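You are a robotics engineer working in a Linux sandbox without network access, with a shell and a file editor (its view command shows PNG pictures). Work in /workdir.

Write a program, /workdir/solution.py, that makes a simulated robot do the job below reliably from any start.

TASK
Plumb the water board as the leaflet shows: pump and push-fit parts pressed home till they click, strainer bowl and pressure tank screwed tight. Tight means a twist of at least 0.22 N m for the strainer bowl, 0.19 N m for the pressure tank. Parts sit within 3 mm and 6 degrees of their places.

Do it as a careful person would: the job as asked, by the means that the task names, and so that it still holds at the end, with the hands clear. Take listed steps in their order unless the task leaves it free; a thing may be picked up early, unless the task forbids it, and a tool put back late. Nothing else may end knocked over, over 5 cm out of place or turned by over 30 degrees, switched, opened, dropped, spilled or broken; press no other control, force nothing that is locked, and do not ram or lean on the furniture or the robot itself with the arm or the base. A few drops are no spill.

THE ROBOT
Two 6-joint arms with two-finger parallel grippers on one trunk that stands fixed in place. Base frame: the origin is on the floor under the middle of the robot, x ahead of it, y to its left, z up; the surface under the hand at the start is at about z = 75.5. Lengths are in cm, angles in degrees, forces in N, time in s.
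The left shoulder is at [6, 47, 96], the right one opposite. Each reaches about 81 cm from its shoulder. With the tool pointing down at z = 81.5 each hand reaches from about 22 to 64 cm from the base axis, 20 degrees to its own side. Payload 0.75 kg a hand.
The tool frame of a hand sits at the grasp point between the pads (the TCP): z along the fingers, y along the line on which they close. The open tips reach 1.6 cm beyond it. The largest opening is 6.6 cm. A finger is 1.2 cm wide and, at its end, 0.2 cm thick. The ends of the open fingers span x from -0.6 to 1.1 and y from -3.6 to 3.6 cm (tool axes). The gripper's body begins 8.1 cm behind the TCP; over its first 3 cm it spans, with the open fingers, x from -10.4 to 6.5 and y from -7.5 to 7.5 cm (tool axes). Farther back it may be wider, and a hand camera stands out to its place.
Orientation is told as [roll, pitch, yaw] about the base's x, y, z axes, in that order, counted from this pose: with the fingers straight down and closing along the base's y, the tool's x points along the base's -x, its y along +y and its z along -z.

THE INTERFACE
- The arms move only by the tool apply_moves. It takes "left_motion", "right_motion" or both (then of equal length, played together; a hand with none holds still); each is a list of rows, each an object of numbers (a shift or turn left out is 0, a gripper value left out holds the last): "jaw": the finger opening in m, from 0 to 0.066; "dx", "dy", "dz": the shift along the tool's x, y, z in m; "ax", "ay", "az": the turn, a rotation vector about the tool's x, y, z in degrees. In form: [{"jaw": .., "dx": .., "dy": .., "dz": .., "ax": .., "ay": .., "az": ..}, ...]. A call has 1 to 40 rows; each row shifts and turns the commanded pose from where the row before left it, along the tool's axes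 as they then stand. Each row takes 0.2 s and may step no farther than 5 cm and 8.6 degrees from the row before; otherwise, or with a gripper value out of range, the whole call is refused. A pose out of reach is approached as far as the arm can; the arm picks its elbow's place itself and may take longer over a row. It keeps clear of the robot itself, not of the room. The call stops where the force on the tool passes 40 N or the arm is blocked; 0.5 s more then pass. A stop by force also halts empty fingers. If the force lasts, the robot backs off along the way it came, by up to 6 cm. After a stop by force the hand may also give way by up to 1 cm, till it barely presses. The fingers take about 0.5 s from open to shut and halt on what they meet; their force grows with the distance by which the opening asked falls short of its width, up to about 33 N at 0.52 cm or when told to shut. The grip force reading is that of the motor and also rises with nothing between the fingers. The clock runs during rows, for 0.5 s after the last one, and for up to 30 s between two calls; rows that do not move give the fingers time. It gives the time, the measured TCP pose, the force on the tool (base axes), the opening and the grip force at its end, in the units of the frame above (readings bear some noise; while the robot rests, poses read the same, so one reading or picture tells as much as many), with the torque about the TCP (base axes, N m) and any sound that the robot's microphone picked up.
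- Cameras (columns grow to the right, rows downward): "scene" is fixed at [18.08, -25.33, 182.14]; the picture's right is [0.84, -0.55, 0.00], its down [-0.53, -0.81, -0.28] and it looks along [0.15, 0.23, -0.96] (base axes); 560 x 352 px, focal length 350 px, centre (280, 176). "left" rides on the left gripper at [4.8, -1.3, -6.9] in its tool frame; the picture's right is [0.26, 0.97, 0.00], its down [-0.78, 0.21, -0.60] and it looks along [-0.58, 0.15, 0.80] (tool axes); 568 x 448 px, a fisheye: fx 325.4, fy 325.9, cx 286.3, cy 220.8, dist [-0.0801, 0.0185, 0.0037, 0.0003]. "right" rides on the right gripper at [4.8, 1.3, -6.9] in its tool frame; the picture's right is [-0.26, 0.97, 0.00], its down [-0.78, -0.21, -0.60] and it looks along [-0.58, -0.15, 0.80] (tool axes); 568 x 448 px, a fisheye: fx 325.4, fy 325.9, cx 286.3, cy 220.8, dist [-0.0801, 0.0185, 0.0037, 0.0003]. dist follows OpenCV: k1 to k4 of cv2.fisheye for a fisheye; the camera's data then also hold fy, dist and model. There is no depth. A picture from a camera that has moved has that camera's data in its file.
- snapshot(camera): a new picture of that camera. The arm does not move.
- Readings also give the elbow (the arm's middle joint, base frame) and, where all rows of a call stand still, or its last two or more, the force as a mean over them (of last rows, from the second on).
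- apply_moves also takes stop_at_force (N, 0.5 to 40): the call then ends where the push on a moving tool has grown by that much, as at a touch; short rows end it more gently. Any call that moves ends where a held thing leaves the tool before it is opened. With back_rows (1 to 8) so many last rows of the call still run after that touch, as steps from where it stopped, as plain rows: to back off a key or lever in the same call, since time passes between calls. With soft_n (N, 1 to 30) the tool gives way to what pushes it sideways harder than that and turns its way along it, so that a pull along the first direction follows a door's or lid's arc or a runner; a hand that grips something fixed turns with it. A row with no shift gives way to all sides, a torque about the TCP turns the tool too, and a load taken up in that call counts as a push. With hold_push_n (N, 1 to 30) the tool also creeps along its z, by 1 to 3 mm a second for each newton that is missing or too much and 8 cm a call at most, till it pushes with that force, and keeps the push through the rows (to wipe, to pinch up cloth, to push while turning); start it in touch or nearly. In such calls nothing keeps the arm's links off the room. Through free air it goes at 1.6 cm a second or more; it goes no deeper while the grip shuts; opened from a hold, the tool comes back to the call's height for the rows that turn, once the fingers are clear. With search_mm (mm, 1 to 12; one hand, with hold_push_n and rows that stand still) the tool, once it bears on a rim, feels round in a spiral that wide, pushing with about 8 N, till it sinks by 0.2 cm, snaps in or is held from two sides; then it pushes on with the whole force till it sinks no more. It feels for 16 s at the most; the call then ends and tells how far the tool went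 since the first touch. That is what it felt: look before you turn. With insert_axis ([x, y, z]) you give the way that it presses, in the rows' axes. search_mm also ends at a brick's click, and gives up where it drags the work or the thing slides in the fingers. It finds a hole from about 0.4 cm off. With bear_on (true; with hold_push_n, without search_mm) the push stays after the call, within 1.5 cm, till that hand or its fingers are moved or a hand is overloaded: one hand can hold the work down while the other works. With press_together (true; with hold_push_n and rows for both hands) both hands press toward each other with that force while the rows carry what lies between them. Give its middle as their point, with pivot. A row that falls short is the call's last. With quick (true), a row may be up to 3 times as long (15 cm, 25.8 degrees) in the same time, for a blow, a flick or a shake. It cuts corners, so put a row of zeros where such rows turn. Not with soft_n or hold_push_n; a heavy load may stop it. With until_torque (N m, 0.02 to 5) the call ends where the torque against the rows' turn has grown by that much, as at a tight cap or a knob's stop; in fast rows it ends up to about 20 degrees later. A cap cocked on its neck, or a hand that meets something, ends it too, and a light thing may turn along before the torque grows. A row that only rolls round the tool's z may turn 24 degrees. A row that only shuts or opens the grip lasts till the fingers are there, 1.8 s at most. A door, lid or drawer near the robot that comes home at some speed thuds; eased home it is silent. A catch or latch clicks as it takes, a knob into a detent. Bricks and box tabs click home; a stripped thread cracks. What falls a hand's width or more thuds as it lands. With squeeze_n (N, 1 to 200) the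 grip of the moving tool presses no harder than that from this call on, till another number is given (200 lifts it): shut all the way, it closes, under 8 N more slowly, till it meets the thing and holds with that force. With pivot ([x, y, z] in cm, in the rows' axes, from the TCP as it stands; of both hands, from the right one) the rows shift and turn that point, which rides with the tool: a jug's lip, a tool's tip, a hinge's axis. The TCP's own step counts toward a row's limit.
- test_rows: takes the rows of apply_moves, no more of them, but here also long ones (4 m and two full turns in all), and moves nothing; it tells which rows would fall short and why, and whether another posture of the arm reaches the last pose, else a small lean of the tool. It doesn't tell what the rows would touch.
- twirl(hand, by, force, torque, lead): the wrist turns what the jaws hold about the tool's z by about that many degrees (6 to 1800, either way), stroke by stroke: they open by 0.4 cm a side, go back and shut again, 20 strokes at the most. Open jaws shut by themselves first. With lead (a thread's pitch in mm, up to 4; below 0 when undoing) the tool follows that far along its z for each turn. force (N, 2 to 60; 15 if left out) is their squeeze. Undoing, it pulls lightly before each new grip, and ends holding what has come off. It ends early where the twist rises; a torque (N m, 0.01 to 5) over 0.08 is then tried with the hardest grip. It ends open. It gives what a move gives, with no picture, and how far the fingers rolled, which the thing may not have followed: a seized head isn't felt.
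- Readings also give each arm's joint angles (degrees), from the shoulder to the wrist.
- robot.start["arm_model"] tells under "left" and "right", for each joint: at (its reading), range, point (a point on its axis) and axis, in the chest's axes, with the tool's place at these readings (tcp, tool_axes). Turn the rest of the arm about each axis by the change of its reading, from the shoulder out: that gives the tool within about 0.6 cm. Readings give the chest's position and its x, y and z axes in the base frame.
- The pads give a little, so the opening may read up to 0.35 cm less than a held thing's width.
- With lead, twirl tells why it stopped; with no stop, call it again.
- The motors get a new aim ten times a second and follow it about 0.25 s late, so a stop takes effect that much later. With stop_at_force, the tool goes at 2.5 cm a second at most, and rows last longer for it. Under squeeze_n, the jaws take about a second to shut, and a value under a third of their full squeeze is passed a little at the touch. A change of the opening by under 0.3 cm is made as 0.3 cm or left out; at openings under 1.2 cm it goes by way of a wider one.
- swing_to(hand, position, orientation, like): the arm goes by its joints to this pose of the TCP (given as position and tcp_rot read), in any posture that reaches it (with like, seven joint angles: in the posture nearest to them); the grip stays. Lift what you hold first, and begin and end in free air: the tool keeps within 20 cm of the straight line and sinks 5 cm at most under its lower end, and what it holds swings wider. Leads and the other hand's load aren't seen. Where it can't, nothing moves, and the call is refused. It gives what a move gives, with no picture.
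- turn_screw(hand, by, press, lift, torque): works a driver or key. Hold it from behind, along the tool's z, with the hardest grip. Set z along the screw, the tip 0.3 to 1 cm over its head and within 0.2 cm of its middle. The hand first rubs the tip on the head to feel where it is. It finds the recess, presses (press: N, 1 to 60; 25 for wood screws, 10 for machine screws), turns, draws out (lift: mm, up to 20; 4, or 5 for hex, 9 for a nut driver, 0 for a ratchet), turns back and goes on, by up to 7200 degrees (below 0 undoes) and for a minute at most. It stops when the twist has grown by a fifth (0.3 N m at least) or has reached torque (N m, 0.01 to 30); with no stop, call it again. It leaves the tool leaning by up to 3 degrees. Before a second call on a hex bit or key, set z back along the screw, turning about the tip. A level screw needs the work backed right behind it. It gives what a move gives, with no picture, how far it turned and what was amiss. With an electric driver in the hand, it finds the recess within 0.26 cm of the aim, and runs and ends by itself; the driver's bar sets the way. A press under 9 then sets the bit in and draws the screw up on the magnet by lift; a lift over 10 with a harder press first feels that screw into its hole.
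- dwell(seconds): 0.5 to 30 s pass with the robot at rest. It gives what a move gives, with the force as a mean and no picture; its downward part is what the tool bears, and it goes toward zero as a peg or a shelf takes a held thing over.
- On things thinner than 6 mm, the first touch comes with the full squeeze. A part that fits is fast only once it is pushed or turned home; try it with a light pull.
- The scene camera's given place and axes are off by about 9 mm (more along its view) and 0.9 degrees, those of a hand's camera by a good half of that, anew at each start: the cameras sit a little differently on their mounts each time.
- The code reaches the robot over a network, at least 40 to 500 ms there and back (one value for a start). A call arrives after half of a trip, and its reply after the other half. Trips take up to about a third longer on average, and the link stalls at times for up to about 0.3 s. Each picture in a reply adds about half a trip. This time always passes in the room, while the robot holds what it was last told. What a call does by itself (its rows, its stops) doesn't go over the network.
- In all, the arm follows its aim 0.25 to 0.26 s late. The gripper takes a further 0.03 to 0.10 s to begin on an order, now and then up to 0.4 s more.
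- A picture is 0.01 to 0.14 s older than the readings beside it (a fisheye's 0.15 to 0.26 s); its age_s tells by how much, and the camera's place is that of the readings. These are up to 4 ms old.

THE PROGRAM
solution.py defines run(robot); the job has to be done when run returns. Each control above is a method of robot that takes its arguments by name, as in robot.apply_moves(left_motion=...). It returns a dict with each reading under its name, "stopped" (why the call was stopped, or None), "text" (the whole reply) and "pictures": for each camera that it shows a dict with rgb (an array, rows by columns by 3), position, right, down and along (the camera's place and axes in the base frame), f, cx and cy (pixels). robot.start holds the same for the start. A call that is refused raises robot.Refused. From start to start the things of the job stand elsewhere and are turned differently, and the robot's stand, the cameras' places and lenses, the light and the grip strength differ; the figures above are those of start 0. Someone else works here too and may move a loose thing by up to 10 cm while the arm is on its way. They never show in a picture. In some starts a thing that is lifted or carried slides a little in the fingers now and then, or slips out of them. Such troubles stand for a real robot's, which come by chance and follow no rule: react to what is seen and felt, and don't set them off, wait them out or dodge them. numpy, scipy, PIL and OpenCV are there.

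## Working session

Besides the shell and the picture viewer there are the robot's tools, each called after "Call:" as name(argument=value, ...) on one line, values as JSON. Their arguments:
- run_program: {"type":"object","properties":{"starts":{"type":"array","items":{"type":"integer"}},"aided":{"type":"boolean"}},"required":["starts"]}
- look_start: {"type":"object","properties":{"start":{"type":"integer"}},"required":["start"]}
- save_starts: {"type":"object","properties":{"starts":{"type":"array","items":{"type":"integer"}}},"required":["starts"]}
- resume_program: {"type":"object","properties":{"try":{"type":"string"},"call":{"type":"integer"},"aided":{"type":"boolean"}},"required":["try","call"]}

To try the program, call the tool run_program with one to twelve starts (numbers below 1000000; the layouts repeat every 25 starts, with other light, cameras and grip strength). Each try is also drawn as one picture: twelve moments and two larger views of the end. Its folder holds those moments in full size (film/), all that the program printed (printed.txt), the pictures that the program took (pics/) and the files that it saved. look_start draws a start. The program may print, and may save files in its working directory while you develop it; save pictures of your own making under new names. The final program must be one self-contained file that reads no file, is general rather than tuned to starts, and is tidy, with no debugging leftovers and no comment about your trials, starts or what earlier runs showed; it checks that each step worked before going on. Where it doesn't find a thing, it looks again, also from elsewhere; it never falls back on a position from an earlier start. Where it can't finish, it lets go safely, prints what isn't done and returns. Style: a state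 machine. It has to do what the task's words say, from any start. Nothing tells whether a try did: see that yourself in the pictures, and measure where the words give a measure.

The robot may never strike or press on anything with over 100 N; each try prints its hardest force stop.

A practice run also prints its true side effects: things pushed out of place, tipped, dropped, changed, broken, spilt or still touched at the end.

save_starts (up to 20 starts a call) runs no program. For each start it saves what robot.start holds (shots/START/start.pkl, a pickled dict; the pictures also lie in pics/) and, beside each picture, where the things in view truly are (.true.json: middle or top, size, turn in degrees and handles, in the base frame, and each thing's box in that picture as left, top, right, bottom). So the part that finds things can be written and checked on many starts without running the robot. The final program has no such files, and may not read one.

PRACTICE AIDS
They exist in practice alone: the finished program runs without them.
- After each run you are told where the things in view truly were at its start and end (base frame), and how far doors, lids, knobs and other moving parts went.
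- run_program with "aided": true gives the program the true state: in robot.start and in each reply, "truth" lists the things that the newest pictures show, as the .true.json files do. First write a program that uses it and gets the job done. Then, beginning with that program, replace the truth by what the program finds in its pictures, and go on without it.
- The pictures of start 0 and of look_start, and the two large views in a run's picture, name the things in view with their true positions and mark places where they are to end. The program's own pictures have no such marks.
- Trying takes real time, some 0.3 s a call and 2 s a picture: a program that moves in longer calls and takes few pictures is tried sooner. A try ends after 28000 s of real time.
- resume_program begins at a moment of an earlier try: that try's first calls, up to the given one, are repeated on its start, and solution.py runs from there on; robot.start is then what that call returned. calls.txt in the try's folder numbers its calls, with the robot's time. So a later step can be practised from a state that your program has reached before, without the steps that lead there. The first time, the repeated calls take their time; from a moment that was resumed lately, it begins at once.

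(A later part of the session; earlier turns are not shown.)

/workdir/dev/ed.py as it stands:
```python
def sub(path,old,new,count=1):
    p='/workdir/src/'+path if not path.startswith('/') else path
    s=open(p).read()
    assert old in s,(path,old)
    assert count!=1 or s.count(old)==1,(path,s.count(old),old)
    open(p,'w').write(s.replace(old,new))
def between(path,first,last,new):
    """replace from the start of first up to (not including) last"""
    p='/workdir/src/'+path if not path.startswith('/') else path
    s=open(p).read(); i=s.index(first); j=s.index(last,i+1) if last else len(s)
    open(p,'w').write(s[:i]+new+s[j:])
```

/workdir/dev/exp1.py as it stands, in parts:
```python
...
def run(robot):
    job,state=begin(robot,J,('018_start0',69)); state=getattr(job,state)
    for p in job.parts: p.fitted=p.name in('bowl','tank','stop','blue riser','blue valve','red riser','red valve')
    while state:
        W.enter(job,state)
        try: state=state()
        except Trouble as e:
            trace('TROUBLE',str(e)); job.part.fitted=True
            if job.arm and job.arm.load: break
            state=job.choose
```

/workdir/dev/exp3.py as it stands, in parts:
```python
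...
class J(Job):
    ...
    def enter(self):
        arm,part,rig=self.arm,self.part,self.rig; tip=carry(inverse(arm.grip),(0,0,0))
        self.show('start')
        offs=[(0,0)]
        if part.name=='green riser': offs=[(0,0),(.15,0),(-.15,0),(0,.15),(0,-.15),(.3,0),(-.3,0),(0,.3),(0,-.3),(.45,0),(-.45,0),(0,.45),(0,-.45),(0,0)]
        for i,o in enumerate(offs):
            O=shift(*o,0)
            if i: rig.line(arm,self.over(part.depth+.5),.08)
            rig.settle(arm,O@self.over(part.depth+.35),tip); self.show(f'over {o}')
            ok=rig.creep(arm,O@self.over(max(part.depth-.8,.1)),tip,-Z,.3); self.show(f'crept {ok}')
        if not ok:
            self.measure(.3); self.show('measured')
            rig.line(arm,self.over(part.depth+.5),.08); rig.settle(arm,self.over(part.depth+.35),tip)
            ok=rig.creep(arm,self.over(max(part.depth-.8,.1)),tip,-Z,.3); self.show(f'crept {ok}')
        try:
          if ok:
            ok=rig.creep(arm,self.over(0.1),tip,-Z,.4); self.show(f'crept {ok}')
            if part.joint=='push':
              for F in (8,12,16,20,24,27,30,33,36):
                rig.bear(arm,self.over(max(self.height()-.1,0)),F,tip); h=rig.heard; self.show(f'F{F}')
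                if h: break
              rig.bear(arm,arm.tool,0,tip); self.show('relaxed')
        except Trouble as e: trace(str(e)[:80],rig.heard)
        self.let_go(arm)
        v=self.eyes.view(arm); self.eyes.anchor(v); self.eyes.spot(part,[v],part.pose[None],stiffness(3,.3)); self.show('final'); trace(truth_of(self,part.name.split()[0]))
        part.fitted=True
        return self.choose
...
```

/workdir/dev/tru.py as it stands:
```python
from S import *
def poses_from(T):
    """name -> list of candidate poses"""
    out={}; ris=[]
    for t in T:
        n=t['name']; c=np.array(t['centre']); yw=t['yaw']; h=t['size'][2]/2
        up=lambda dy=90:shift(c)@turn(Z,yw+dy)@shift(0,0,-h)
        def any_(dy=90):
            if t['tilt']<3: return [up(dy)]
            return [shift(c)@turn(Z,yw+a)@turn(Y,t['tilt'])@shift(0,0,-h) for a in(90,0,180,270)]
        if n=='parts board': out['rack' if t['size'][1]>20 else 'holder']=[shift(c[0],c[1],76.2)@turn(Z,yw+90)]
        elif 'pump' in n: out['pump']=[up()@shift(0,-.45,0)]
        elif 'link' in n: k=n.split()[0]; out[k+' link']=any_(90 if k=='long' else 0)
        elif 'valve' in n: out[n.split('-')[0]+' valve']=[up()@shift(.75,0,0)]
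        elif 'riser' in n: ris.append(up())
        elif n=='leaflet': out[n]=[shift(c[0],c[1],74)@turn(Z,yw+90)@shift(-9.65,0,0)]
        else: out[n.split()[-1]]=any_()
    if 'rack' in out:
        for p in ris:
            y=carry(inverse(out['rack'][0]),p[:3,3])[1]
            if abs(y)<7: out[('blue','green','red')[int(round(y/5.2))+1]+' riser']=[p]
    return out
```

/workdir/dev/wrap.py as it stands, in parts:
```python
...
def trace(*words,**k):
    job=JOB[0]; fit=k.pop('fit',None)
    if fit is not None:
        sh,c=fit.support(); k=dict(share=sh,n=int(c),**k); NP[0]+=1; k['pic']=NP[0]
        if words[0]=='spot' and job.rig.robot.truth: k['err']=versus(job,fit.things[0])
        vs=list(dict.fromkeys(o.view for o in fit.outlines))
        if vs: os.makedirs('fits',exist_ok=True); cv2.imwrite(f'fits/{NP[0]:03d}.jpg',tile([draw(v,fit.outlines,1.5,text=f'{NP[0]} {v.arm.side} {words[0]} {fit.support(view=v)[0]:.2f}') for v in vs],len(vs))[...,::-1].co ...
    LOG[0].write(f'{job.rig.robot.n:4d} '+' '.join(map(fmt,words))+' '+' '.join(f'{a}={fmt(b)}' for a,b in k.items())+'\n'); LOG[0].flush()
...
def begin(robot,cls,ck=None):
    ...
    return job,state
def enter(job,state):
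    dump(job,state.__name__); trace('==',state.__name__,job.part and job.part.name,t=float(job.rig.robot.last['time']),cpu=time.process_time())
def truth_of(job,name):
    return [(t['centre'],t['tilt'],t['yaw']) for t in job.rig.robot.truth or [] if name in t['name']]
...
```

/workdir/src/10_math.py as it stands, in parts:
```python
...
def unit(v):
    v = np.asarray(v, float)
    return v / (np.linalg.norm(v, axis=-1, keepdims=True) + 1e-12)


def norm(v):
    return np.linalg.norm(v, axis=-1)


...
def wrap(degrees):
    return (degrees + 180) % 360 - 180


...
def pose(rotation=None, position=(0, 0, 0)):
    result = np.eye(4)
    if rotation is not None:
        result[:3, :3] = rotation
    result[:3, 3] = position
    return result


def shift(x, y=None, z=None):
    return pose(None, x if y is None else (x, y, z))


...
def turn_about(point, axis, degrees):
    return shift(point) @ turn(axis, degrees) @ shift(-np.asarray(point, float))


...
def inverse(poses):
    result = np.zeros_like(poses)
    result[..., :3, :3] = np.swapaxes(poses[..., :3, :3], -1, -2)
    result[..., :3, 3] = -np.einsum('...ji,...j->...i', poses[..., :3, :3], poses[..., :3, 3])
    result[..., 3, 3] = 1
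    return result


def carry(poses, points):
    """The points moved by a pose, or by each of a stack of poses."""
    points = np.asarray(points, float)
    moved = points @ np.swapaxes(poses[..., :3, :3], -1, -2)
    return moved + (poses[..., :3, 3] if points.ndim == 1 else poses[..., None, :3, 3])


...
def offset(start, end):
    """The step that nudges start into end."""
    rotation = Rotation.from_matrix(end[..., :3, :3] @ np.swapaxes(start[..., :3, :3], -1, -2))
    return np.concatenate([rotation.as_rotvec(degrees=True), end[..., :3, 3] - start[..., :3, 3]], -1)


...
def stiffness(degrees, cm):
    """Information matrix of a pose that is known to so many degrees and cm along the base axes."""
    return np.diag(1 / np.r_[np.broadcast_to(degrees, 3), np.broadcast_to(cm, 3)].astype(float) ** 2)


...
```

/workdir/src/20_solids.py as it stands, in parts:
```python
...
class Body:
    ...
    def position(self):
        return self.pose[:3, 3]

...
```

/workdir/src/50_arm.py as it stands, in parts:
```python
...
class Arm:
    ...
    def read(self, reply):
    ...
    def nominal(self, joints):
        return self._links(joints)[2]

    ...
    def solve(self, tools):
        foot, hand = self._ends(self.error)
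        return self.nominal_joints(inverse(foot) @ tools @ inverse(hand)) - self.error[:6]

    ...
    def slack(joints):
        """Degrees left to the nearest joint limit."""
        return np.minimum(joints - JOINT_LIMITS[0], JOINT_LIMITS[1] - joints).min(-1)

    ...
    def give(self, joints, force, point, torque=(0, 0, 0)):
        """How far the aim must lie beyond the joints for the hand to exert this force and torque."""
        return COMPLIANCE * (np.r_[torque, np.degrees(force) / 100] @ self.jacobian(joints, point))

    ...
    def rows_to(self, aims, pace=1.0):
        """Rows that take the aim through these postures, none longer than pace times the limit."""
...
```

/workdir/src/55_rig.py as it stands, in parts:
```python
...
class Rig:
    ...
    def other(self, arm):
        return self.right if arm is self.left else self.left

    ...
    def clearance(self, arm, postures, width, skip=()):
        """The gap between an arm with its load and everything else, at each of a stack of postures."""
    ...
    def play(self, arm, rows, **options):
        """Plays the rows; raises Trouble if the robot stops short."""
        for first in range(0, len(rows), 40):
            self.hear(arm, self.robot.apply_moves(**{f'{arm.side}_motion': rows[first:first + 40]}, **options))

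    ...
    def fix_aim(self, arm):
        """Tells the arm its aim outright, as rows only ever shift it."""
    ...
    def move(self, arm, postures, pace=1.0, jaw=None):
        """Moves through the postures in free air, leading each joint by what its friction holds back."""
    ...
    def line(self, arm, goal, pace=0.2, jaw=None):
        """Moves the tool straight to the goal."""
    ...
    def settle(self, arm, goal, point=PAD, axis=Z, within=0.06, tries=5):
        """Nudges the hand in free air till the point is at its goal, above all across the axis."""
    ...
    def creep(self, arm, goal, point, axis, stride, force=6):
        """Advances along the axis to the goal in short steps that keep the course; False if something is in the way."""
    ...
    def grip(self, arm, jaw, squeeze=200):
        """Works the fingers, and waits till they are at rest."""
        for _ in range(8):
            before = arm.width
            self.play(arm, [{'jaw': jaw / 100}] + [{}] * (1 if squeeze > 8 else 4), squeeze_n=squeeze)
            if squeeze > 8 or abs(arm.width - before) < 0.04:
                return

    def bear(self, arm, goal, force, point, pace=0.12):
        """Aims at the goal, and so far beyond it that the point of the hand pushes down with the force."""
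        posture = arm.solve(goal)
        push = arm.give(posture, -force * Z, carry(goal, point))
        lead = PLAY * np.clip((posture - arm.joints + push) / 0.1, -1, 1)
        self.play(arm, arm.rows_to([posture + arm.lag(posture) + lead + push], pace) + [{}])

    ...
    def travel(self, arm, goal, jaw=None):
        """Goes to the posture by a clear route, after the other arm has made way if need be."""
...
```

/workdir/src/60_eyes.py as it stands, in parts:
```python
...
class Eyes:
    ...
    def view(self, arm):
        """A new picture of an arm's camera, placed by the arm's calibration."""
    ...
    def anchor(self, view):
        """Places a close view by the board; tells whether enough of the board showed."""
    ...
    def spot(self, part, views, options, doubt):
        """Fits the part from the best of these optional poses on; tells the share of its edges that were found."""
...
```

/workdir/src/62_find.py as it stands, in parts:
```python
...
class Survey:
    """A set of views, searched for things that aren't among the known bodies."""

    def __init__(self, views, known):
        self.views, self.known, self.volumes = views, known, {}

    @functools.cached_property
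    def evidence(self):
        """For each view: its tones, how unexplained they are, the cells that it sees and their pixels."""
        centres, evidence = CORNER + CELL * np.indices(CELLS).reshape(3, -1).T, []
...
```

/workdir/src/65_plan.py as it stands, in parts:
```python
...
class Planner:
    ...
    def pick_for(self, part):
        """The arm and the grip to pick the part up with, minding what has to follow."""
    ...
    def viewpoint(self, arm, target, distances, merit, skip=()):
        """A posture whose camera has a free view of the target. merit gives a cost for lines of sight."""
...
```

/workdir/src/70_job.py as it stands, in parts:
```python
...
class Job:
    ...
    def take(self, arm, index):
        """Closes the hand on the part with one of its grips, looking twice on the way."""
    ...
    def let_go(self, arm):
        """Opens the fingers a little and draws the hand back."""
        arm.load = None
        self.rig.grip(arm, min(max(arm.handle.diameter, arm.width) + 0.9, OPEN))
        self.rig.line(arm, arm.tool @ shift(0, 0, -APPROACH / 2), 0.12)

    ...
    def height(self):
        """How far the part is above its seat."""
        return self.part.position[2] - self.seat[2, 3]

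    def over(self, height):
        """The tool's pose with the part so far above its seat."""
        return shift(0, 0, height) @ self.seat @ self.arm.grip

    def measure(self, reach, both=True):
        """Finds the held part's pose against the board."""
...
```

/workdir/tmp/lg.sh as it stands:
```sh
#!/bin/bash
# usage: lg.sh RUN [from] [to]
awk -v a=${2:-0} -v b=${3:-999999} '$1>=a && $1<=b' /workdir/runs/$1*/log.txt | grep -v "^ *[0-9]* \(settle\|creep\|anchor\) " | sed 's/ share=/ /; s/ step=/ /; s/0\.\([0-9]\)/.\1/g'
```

```bash
cd /workdir; python3 - <<'E'
import sys; sys.path.insert(0,'dev')
from ed import *
sub('/workdir/dev/wrap.py',"def enter(job,state):","""def start_no(): return int(os.getcwd().split('start')[-1])
def quick(robot,cls):
    \"\"\"skips the survey if an earlier run of this start has one\"\"\"
    import glob
    for f in sorted(glob.glob(f'/workdir/runs/*_start{start_no()}/ck/42.pkl'))[::-1]:
        run=f.split('/')[3]
        if int(run[:3])<30: continue
        job,state=begin(robot,cls,(run,42)); job.rig.robot.n=0
        for arm in job.rig.arms:
            arm.read(robot.start); arm.aim,arm.aim_known=arm.joints+arm.lag(arm.joints),False
        job.rig.robot.n=1000
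        return job,state
    return begin(robot,cls)
def enter(job,state):""")
sub('/workdir/dev/wrap.py',"cpu=time.process_time())","cpu=time.process_time(),real=time.strftime('%H:%M:%S'))")
E
cat > dev/exp.py <<'E'
from wrap import *
import wrap as W
class J(Job):
    def show(self,tag):
        arm,part,rig=self.arm,self.part,self.rig
        trace(tag,h=self.height(),xy=part.position[:2]-self.seat[:2,3],tilt=offset(self.seat,part.pose)[:3],F=arm.force,T=arm.torque,w=arm.width,s=rig.heard,t=float(rig.robot.last['time'])); rig.heard=''
    def push(self,force,rows=2,**k):
        arm,rig=self.arm,self.rig
        ax=(-arm.nominal(arm.joints)[2,:3]).tolist()
        try: rig.play(arm,[{}]*rows,hold_push_n=force,insert_axis=ax,**k)
        except Trouble as e: trace('stop',str(e)[:200])
        except rig.robot.Refused as e: trace('refused',str(e)[:300])
        arm.aim,arm.aim_known=arm.joints+arm.lag(arm.joints),False
    def finish_part(self):
        arm,part=self.arm,self.part
        self.let_go(arm)
        v=self.eyes.view(arm); self.eyes.anchor(v); self.eyes.spot(part,[v],part.pose[None],stiffness(3,.3)); self.show('final'); trace(truth_of(self,part.name.split()[0]))
        part.fitted=True
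        return self.choose
    def enter(self):
        arm,part,rig=self.arm,self.part,self.rig; tip=carry(inverse(arm.grip),(0,0,0))
        self.show('start')
        if part.joint=='screw': return self.screw
        if part.joint=='set':
            ok=rig.creep(arm,self.over(0.1),tip,-Z,.4); self.show(f'crept {ok}')
            return self.finish_part()
        offs={'green riser':[(.3,0),(0,-.35),(-.25,.25)],'gauge':[(.2,.2)],'green valve':[(-.2,.2)]}.get(part.name,[])
        for o in offs:
            rig.settle(arm,shift(*o,0)@self.over(part.depth+.4),tip,tries=3); self.show(f'over {o}')
            self.push(8,search_mm=5); self.show('searched')
            rig.line(arm,shift(0,0,part.depth+.8-self.height())@arm.tool,.1); self.show('lifted'); rig.fix_aim(arm); self.show('fixed')
            self.measure(.4); self.show('measured')
        rig.settle(arm,self.over(part.depth+.4),tip,tries=3); self.show('over')
        self.push(15,search_mm=5); self.show('searched')
        for F in (20,25,30):
            if 'snap' in str(rig.robot.last.get('heard')): break
            self.push(F,rows=6); self.show(f'F{F}')
        return self.finish_part()
    def span(self,way,width):
        arm,rig=self.arm,self.rig
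        A=way*np.arange(0,340,5); q=arm.solve(turn_about(self.seat[:3,3],Z,A)@arm.tool)
        ok=(arm.slack(q)>3)&(rig.clearance(arm,q,width,[self.part])>0.1)&np.r_[True,np.abs(np.diff(q,axis=0)).max(1)<20]
        ok[0]=True
        return abs(A[np.cumprod(ok).sum()-1])
    def screw(self):
        arm,part,rig=self.arm,self.part,self.rig; tip=carry(inverse(arm.grip),(0,0,0))
        trace('grip',arm.grip[:3,2],arm.grip[:3,3],arm.joints)
        ok=rig.creep(arm,self.over(0.1),tip,-Z,.3); self.show(f'crept {ok}')
        self.measure(.4); self.show('measured')
        total=0; c=self.seat[:3,3]; done=False
        for stroke in range(8):
            n=int(self.span(-1,arm.width)//20); trace('span',n*20)
            base=shift(*(c-part.position)[:2],0)@arm.tool; h0=self.height()
            for k in range(1,n+1):
                goal=shift(0,0,self.height()-h0)@turn_about(c,Z,-20*k)@base
                q=arm.solve(goal); push=arm.give(q,-5*Z,carry(goal,tip)); lead=PLAY*np.clip((q-arm.joints+push)/.1,-1,1)
                try: rig.play(arm,arm.rows_to([q+arm.lag(q)+lead+push],.7),until_torque=.4)
                except Trouble as e: trace('stop',str(e)[:200]); done=True
                total+=20; self.show(f'turned {total}')
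                if done or abs(arm.torque[2])>.55: done=True; break
            if done or total>1000: break
            rig.bear(arm,arm.tool,0,tip); w=arm.width; arm.load=None; rig.grip(arm,min(w+1.2,OPEN))
            b=self.span(1,arm.width); at=arm.tool; P=part.pose
            rig.move(arm,arm.solve(turn_about(c,Z,np.linspace(0,b,int(b//20)+2)[1:])@at),1.0)
            rig.settle(arm,turn_about(c,Z,b)@at,tip,within=.12,tries=2)
            v=self.eyes.view(rig.other(arm)); self.eyes.anchor(v); self.eyes.spot(part,[v],part.pose[None],stiffness(1,.3)); trace('seen',h=self.height()); trace(truth_of(self,part.name.split()[0]))
            rig.grip(arm,0); part.pose=turn_about(c,Z,b)@P; arm.grip=inverse(part.pose)@arm.tool; arm.load=part; self.show(f'regrip {b}')
        return self.finish_part()
    def ringtest(self):
        rig=self.rig; part=self.part
        arm,index=self.planner.pick_for(part); self.take(arm,index); other=rig.other(arm)
        rig.travel(other,self.planner.viewpoint(other,part.middle,(14,18,23,29,36),lambda s:norm(s)/6+6*unit(s)[:,2]**2,[part]),OPEN)
        for k in range(4):
            self.eyes.view(arm); self.eyes.view(other); trace(truth_of(self,'sealing'),arm.width)
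            rig.line(arm,shift(0,0,.7+.3*k)@arm.tool,.08)
        return self.inspect
def run(robot):
    job,state=quick(robot,J); state=getattr(job,state)
    todo={0:['green riser','green valve','ring'],4:['tank'],2:['bowl'],6:['gauge','red riser','red valve']}[start_no()]
    for p in job.parts:
        p.fitted=p.name not in todo
        if p.name=='ring': p.pinch=(4.6,200)
    job.parts.sort(key=lambda p:p.name=='ring')
    while state:
        if state==job.pick and job.part.name=='ring': state=job.ringtest
        W.enter(job,state)
        try: state=state()
        except Trouble as e:
            trace('TROUBLE',str(e)); job.part.fitted=True
            if job.arm and job.arm.load: break
            state=job.choose
E
python3 -c "
import sys; sys.path.insert(0,'dev'); import exp"
```

```text
(no output)
```

Call:
run_program(starts=[0,2,4,6], aided=true)

```text
start 0: the program ran to its end; ended at 189 s after 97 calls; force stops 1, the hardest at 40 N; side effects: water seal is still touched; picture: runs/032_start0/film.png
truly, at the start (base frame, cm): sealing ring middle [38.0, 33.0, 77.2], turned -90.0 degrees; strainer screen middle [46.2, 22.2, 76.0], turned -139.0 degrees; water pump middle [32.1, -33.2, 77.2], turned -70.0 degrees; strainer bowl middle [31.0, 36.5, 78.6], turned -90.0 degrees; long link pipe middle [49.1, -37.1, 77.0], turned -83.0 degrees; short link pipe middle [57.7, -31.5, 77.0], turned -83.0 degrees; pressure tank middle [64.8, -24.3, 76.8], turned -35.0 degrees; pressure gauge middle [39.3, 47.3, 76.4], turned -74.0 degrees; blanking stop middle [53.1, 48.1, 74.9], turned 56.0 degrees; riser pipe middle [46.0, 27.3, 77.5], turned -90.0 degrees; riser pipe middle [46.0, 37.7, 77.5], turned -90.0 degrees;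 riser pipe middle [46.0, 32.5, 77.5], turned -90.0 degrees; blue-handled stop valve middle [53.3, 32.5, 79.0], turned -90.0 degrees; red-handled stop valve middle [53.3, 27.3, 79.0], turned -90.0 degrees; green-handled stop valve middle [53.3, 37.7, 79.0], turned -90.0 degrees; parts board middle [42.5, 32.5, 75.9], turned -90.0 degrees
truly, at the end (base frame, cm): sealing ring middle [38.1, 33.1, 77.8], turned -90.0 degrees; strainer screen middle [46.2, 22.2, 76.0], turned -139.0 degrees; water pump middle [38.5, -3.3, 78.8], turned -90.0 degrees; strainer bowl middle [31.0, 36.5, 78.6], turned -90.0 degrees; long link pipe middle [49.1, -37.1, 77.0], turned -83.0 degrees; short link pipe middle [57.7, -31.5, 77.0], turned -83.0 degrees; pressure tank middle [64.8, -24.3, 76.8], turned -35.0 degrees; pressure gauge middle [39.3, 47.3, 76.4], turned -74.0 degrees; blanking stop middle [53.1, 48.1, 74.9], turned 56.0 degrees; riser pipe middle [46.0, 27.3, 77.5], turned -90.0 degrees; riser pipe middle [46.0, 37.7, 77.5], turned -90.0 degrees; riser pipe middle [46.0, 32.5, 77.5], turned -90.0 degrees; blue-handled stop valve middle [53.4, 32.5, 79.0], turned -90.0 degrees; red-handled stop valve middle [53.4, 27.3, 79.0], turned -90.0 degrees; green-handled stop valve middle [57.8, 0.2, 75.2], turned -148.0 degrees; parts board middle [42.5, 32.5, 75.9], turned -90.0 degrees

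start 2: the program ran to its end; ended at 252 s after 160 calls; force stops 0; side effects: none; picture: runs/032_start2/film.png
truly, at the start (base frame, cm): sealing ring middle [49.8, 26.8, 77.2], turned -88.0 degrees; strainer screen middle [35.5, 21.0, 76.0], turned -95.0 degrees; water pump middle [40.6, -38.9, 77.2], turned 177.0 degrees; strainer bowl middle [42.7, 30.1, 78.6], turned -88.0 degrees; long link pipe middle [56.9, -35.2, 77.0], turned -88.0 degrees; short link pipe middle [70.7, -12.4, 75.0], turned 162.0 degrees; pressure tank middle [67.0, -38.9, 81.9], turned -88.0 degrees; pressure gauge middle [51.1, 40.4, 76.4], turned -55.0 degrees; blanking stop middle [35.8, 7.3, 74.9], turned -165.0 degrees; riser pipe middle [58.0, 21.4, 77.5], turned -88.0 degrees; riser pipe middle [57.6, 31.8, 77.5], turned -88.0 degrees; riser pipe middle [57.8, 26.6, 77.5], turned -88.0 degrees; blue-handled stop valve middle [65.1, 26.8, 79.0], turned -88.0 degrees; red-handled stop valve middle [65.3, 21.6, 79.0], turned -88.0 degrees; green-handled stop valve middle [65.0, 32.0, 79.0], turned -88.0 degrees; parts board middle [54.3, 26.5, 75.9], turned -88.0 degrees
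truly, at the end (base frame, cm): sealing ring middle [49.8, 26.8, 77.2], turned -88.0 degrees; strainer screen middle [35.5, 21.0, 76.0], turned -95.0 degrees; water pump middle [40.6, -38.9, 77.2], turned 177.0 degrees; strainer bowl middle [46.0, 11.0, 80.7], turned -49.0 degrees; short link pipe middle [70.7, -12.4, 75.0], turned 162.0 degrees; pressure tank middle [67.0, -38.9, 81.9], turned -88.0 degrees; pressure gauge middle [51.1, 40.4, 76.4], turned -55.0 degrees; blanking stop middle [35.8, 7.3, 74.9], turned -165.0 degrees; riser pipe middle [58.0, 21.4, 77.5], turned -88.0 degrees; riser pipe middle [57.6, 31.8, 77.5], turned -88.0 degrees; riser pipe middle [57.8, 26.6, 77.5], turned -88.0 degrees; blue-handled stop valve middle [65.1, 26.8, 79.0], turned -88.0 degrees; red-handled stop valve middle [65.3, 21.6, 79.0], turned -88.0 degrees; green-handled stop valve middle [65.0, 32.0, 79.0], turned -88.0 degrees; parts board middle [54.3, 26.5, 75.9], turned -88.0 degrees; leaflet middle [86.3, 6.6, 87.3], turned -91.0 degrees

start 4: the program ran to its end; ended at 228 s after 135 calls; force stops 0; side effects: none; picture: runs/032_start4/film.png
truly, at the start (base frame, cm): sealing ring middle [42.4, 32.2, 77.2], turned -89.0 degrees; strainer screen middle [64.5, 4.2, 76.0], turned -15.0 degrees; water pump middle [37.1, -30.5, 77.2], turned -87.0 degrees; strainer bowl middle [35.3, 35.6, 78.6], turned -89.0 degrees; long link pipe middle [66.3, -15.8, 75.0], turned -113.0 degrees; short link pipe middle [70.7, -28.7, 75.0], turned 1.0 degrees; pressure tank middle [58.5, -36.5, 81.9], turned -90.0 degrees; pressure gauge middle [46.0, 46.4, 76.4], turned 160.0 degrees; blanking stop middle [64.0, 17.5, 74.9], turned 59.0 degrees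; riser pipe middle [50.5, 26.7, 77.5], turned -89.0 degrees; riser pipe middle [50.3, 37.1, 77.5], turned -89.0 degrees; riser pipe middle [50.4, 31.9, 77.5], turned -89.0 degrees; blue-handled stop valve middle [57.7, 32.0, 79.0], turned -89.0 degrees; red-handled stop valve middle [57.8, 26.8, 79.0], turned -89.0 degrees; green-handled stop valve middle [57.7, 37.2, 79.0], turned -89.0 degrees; trim glue can middle [38.2, -92.0, 105.9], turned -79.0 degrees
truly, at the end (base frame, cm): sealing ring middle [42.4, 32.2, 77.2], turned -89.0 degrees; strainer screen middle [64.5, 4.2, 76.0], turned -15.0 degrees; water pump middle [37.1, -30.5, 77.2], turned -87.0 degrees; strainer bowl middle [35.3, 35.6, 78.6], turned -89.0 degrees; long link pipe middle [66.3, -15.8, 75.0], turned -113.0 degrees; short link pipe middle [70.7, -28.7, 75.0], turned 1.0 degrees; pressure tank middle [46.2, -17.8, 78.3], turned -26.0 degrees; pressure gauge middle [46.0, 46.4, 76.4], turned 160.0 degrees; blanking stop middle [64.0, 17.5, 74.9], turned 59.0 degrees; riser pipe middle [50.5, 26.7, 77.5], turned -89.0 degrees; riser pipe middle [50.3, 37.1, 77.5], turned -89.0 degrees; riser pipe middle [50.4, 31.9, 77.5], turned -89.0 degrees; blue-handled stop valve middle [57.7, 32.0, 79.0], turned -89.0 degrees; red-handled stop valve middle [57.8, 26.8, 79.0], turned -89.0 degrees; green-handled stop valve middle [57.7, 37.2, 79.0], turned -89.0 degrees; parts board middle [54.5, -32.5, 75.1], turned -90.0 degrees

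start 6: the program ran to its end; ended at 149 s after 78 calls; force stops 1, the hardest at 42 N; side effects: none; picture: runs/032_start6/film.png
truly, at the start (base frame, cm): sealing ring middle [43.5, 43.8, 77.2], turned -93.0 degrees; strainer screen middle [27.5, 59.1, 76.0], turned -27.0 degrees; water pump middle [33.4, -21.1, 77.2], turned 96.0 degrees; strainer bowl middle [36.7, 47.6, 78.6], turned -93.0 degrees; long link pipe middle [49.5, -23.7, 77.0], turned -99.0 degrees; short link pipe middle [57.3, -13.3, 76.6], turned -114.0 degrees; pressure tank middle [58.8, -29.3, 81.9], turned -99.0 degrees; pressure gauge middle [59.5, 25.1, 76.4], turned 101.0 degrees; blanking stop middle [28.9, 23.4, 74.9], turned -123.0 degrees; riser pipe middle [51.2, 37.7, 77.5], turned -93.0 degrees; riser pipe middle [51.7, 48.1, 77.5], turned -93.0 degrees; riser pipe middle [51.5, 42.9, 77.5], turned -93.0 degrees; blue-handled stop valve middle [58.8, 42.6, 79.0], turned -93.0 degrees; red-handled stop valve middle [58.6, 37.4, 79.0], turned -93.0 degrees; green-handled stop valve middle [59.1, 47.8, 79.0], turned -93.0 degrees; parts board middle [48.0, 43.1, 75.9], turned -93.0 degrees
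truly, at the end (base frame, cm): sealing ring middle [43.4, 43.8, 77.2], turned -93.0 degrees; strainer screen middle [27.5, 59.1, 76.0], turned -27.0 degrees; water pump middle [33.4, -21.1, 77.2], turned 96.0 degrees; strainer bowl middle [36.6, 47.6, 78.6], turned -93.0 degrees; long link pipe middle [49.5, -23.7, 77.0], turned -99.0 degrees; short link pipe middle [57.3, -13.3, 76.6], turned -114.0 degrees; pressure tank middle [58.8, -29.3, 81.9], turned -99.0 degrees; pressure gauge middle [59.5, 25.1, 76.4], turned 101.0 degrees; blanking stop middle [28.9, 23.4, 74.9], turned -123.0 degrees; riser pipe middle [51.2, 37.7, 77.5], turned -93.0 degrees; riser pipe middle [59.3, 23.1, 74.6], turned -138.0 degrees; riser pipe middle [51.4, 42.9, 77.5], turned -93.0 degrees; blue-handled stop valve middle [58.7, 42.6, 79.0], turned -93.0 degrees; red-handled stop valve middle [58.5, 37.4, 79.0], turned -93.0 degrees; green-handled stop valve middle [59.0, 47.8, 79.0], turned -93.0 degrees; parts board middle [47.9, 43.1, 75.9], turned -93.0 degrees
```

```bash
cd /workdir; for s in 0 2 4 6; do echo "--- $s"; grep "==" runs/032_start$s/log.txt | awk '{print $1,$3,$4,$(NF-2),$NF}' | sed -n '1p;2p;$p'; done;  tmp/lg.sh 032_start0 | grep -v " spot " | cut -c1-200
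```

```text
--- 0
1000 pick pump t=0.00 real=04:06:46
1011 inspect pump t=17.00 real=04:07:18
1081 ringtest ring t=169.90 real=04:12:51
--- 2
0 survey None t=0.00 real=04:06:44
42 choose None t=48.50 real=04:09:08
160 choose bowl t=252.00 real=04:17:40
--- 4
0 survey None t=0.00 real=04:06:42
42 choose None t=62.60 real=04:09:23
135 choose tank t=227.10 real=04:14:10
--- 6
0 survey None t=0.00 real=04:06:46
42 choose None t=51.50 real=04:09:14
78 choose red t=148.50 real=04:12:05
1000 == pick pump t=.00 cpu=.44 real=04:06:46
1010 gripped miss=[.04 .25 .15 .00 .05 .06] width=4.86 wanted=4.88
1011 == inspect pump t=17.00 cpu=1.37 real=04:07:18
1012 == align pump t=17.00 cpu=1.50 real=04:07:20
1026 == enter pump t=33.80 cpu=2.98 real=04:08:04
1026 start h=1.47 xy=[-.04 -.03] tilt=[-.01 -.15 -.04] F=[2.20 2.60 -.10] T=[-.22 .27 .00] w=4.86 s= t=33.80
1027 over h=1.21 xy=[-.02 .01] tilt=[.00 -.16 -.03] F=[-12.50 -17.60 -3.00] T=[.13 -.17 .03] w=4.86 s= t=34.80
1028 searched h=-.08 xy=[-.19 -.12] tilt=[1.63 1.23 .72] F=[-.20 -8.50 4.00] T=[-.40 -.09 -.03] w=4.74 s= t=52.60
1029 F20 h=-.32 xy=[-.18 .12] tilt=[2.11 1.22 .51] F=[2.30 -7.50 18.90] T=[-.15 .41 -.03] w=4.74 s= t=54.40
1030 F25 h=-.34 xy=[-.17 .15] tilt=[2.21 1.24 .45] F=[-1.60 -12.30 23.20] T=[-.02 .41 .00] w=4.74 s= t=56.20
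1031 F30 h=-.36 xy=[-.12 .22] tilt=[2.37 1.12 .45] F=[-3.10 -13.60 28.60] T=[.03 .51 -.05] w=4.74 s= t=57.90
1034 final h=.05 xy=[-.11 -.06] tilt=[-.05 .02 -.26] F=[-.50 -5.20 -7.90] T=[.22 -.14 .02] w=5.79 s= t=62.30
1034 [([38.5, -3.3, 78.8], 0, -9.0)] 
1034 == choose pump t=62.30 cpu=3.26 real=04:09:06
1034 == pick green riser t=62.30 cpu=3.26 real=04:09:06
1037 TROUBLE the green riser is not in its place 
1037 == choose green riser t=74.30 cpu=4.42 real=04:09:29
1037 == pick green valve t=74.30 cpu=4.43 real=04:09:29
1050 gripped miss=[.03 .26 -.17 -.01 -.05 .00] width=2.01 wanted=2.16
1051 == inspect green valve t=92.40 cpu=5.13 real=04:10:02
1052 == align green valve t=92.40 cpu=5.18 real=04:10:04
1066 == enter green valve t=11.40 cpu=6.02 real=04:10:46
1066 start h=2.07 xy=[-.09 .09] tilt=[.18 .31 .03] F=[-11.00 9.40 -2.40] T=[-.27 -.17 .00] w=2.01 s= t=11.40
1067 over (-.2, .2) h=2.01 xy=[-.18 .24] tilt=[.59 .48 -.06] F=[-8.30 6.40 -1.20] T=[-.25 -.24 .03] w=2.01 s= t=111.20
1068 searched h=-2.93 xy=[.92 .45] tilt=[-.99 -.78 .07] F=[-13.80 1.30 11.30] T=[-.23 .00 .01] w=2.01 s= t=132.00
1069 lifted h=-.52 xy=[.39 1.14] tilt=[1.19 1.56 .18] F=[-.30 .40 -7.60] T=[-.26 -.19 .02] w=2.01 s= t=135.70
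1070 fixed h=2.60 xy=[1.01 .56] tilt=[-.81 -.75 .14] F=[1.10 .10 -6.40] T=[-.02 -.15 -.01] w=2.01 s= t=136.60
1072 measured h=2.66 xy=[.79 .86] tilt=[1.73 .30 .89] F=[1.10 .10 -6.40] T=[-.02 -.15 -.01] w=2.01 s= t=136.60
1075 over h=2.34 xy=[.10 -.06] tilt=[.20 -.07 -.01] F=[14.60 -14.40 -1.30] T=[.32 .24 -.02] w=2.01 s= t=139.90
1076 searched h=-2.88 xy=[.97 -.59] tilt=[-2.02 -2.06 .37] F=[-4.90 2.90 6.10] T=[-.02 -.02 .02] w=2.01 s= t=162.30
1077 F20 h=-3.12 xy=[1.76 -1.33] tilt=[-3.76 -3.84 .56] F=[1.10 -2.90 17.60] T=[.20 .48 -.06] w=2.01 s= t=164.10
1078 F25 h=-3.42 xy=[2.38 -1.91] tilt=[-5.32 -5.18 1.12] F=[3.50 -4.40 23.40] T=[.18 .58 -.01] w=2.01 s= t=165.90
1079 F30 h=-3.87 xy=[2.93 -2.58] tilt=[-6.98 -6.58 1.59] F=[7.10 -9.20 28.60] T=[.21 .66 .05] w=2.04 s= t=167.70
1081 TROUBLE the left arm stopped in row 4 (left hand): the force on the tool passed its limit at 40 N (the readings are from after the stop); the commanded pose is now the measured one 
1081 == choose green valve t=169.90 cpu=6.47 real=04:12:51
1081 == ringtest ring t=169.90 cpu=6.47 real=04:12:51
1092 gripped miss=[-.03 -.03 .17 .07 -.04 -.01] width=4.95 wanted=5.00
1096 [([38.0, 33.1, 77.2], 1, -9.0)] 4.95 
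1097 TROUBLE the left arm stopped in row 8 (left hand): the held thing left the tool; the commanded pose is now the measured one 
```

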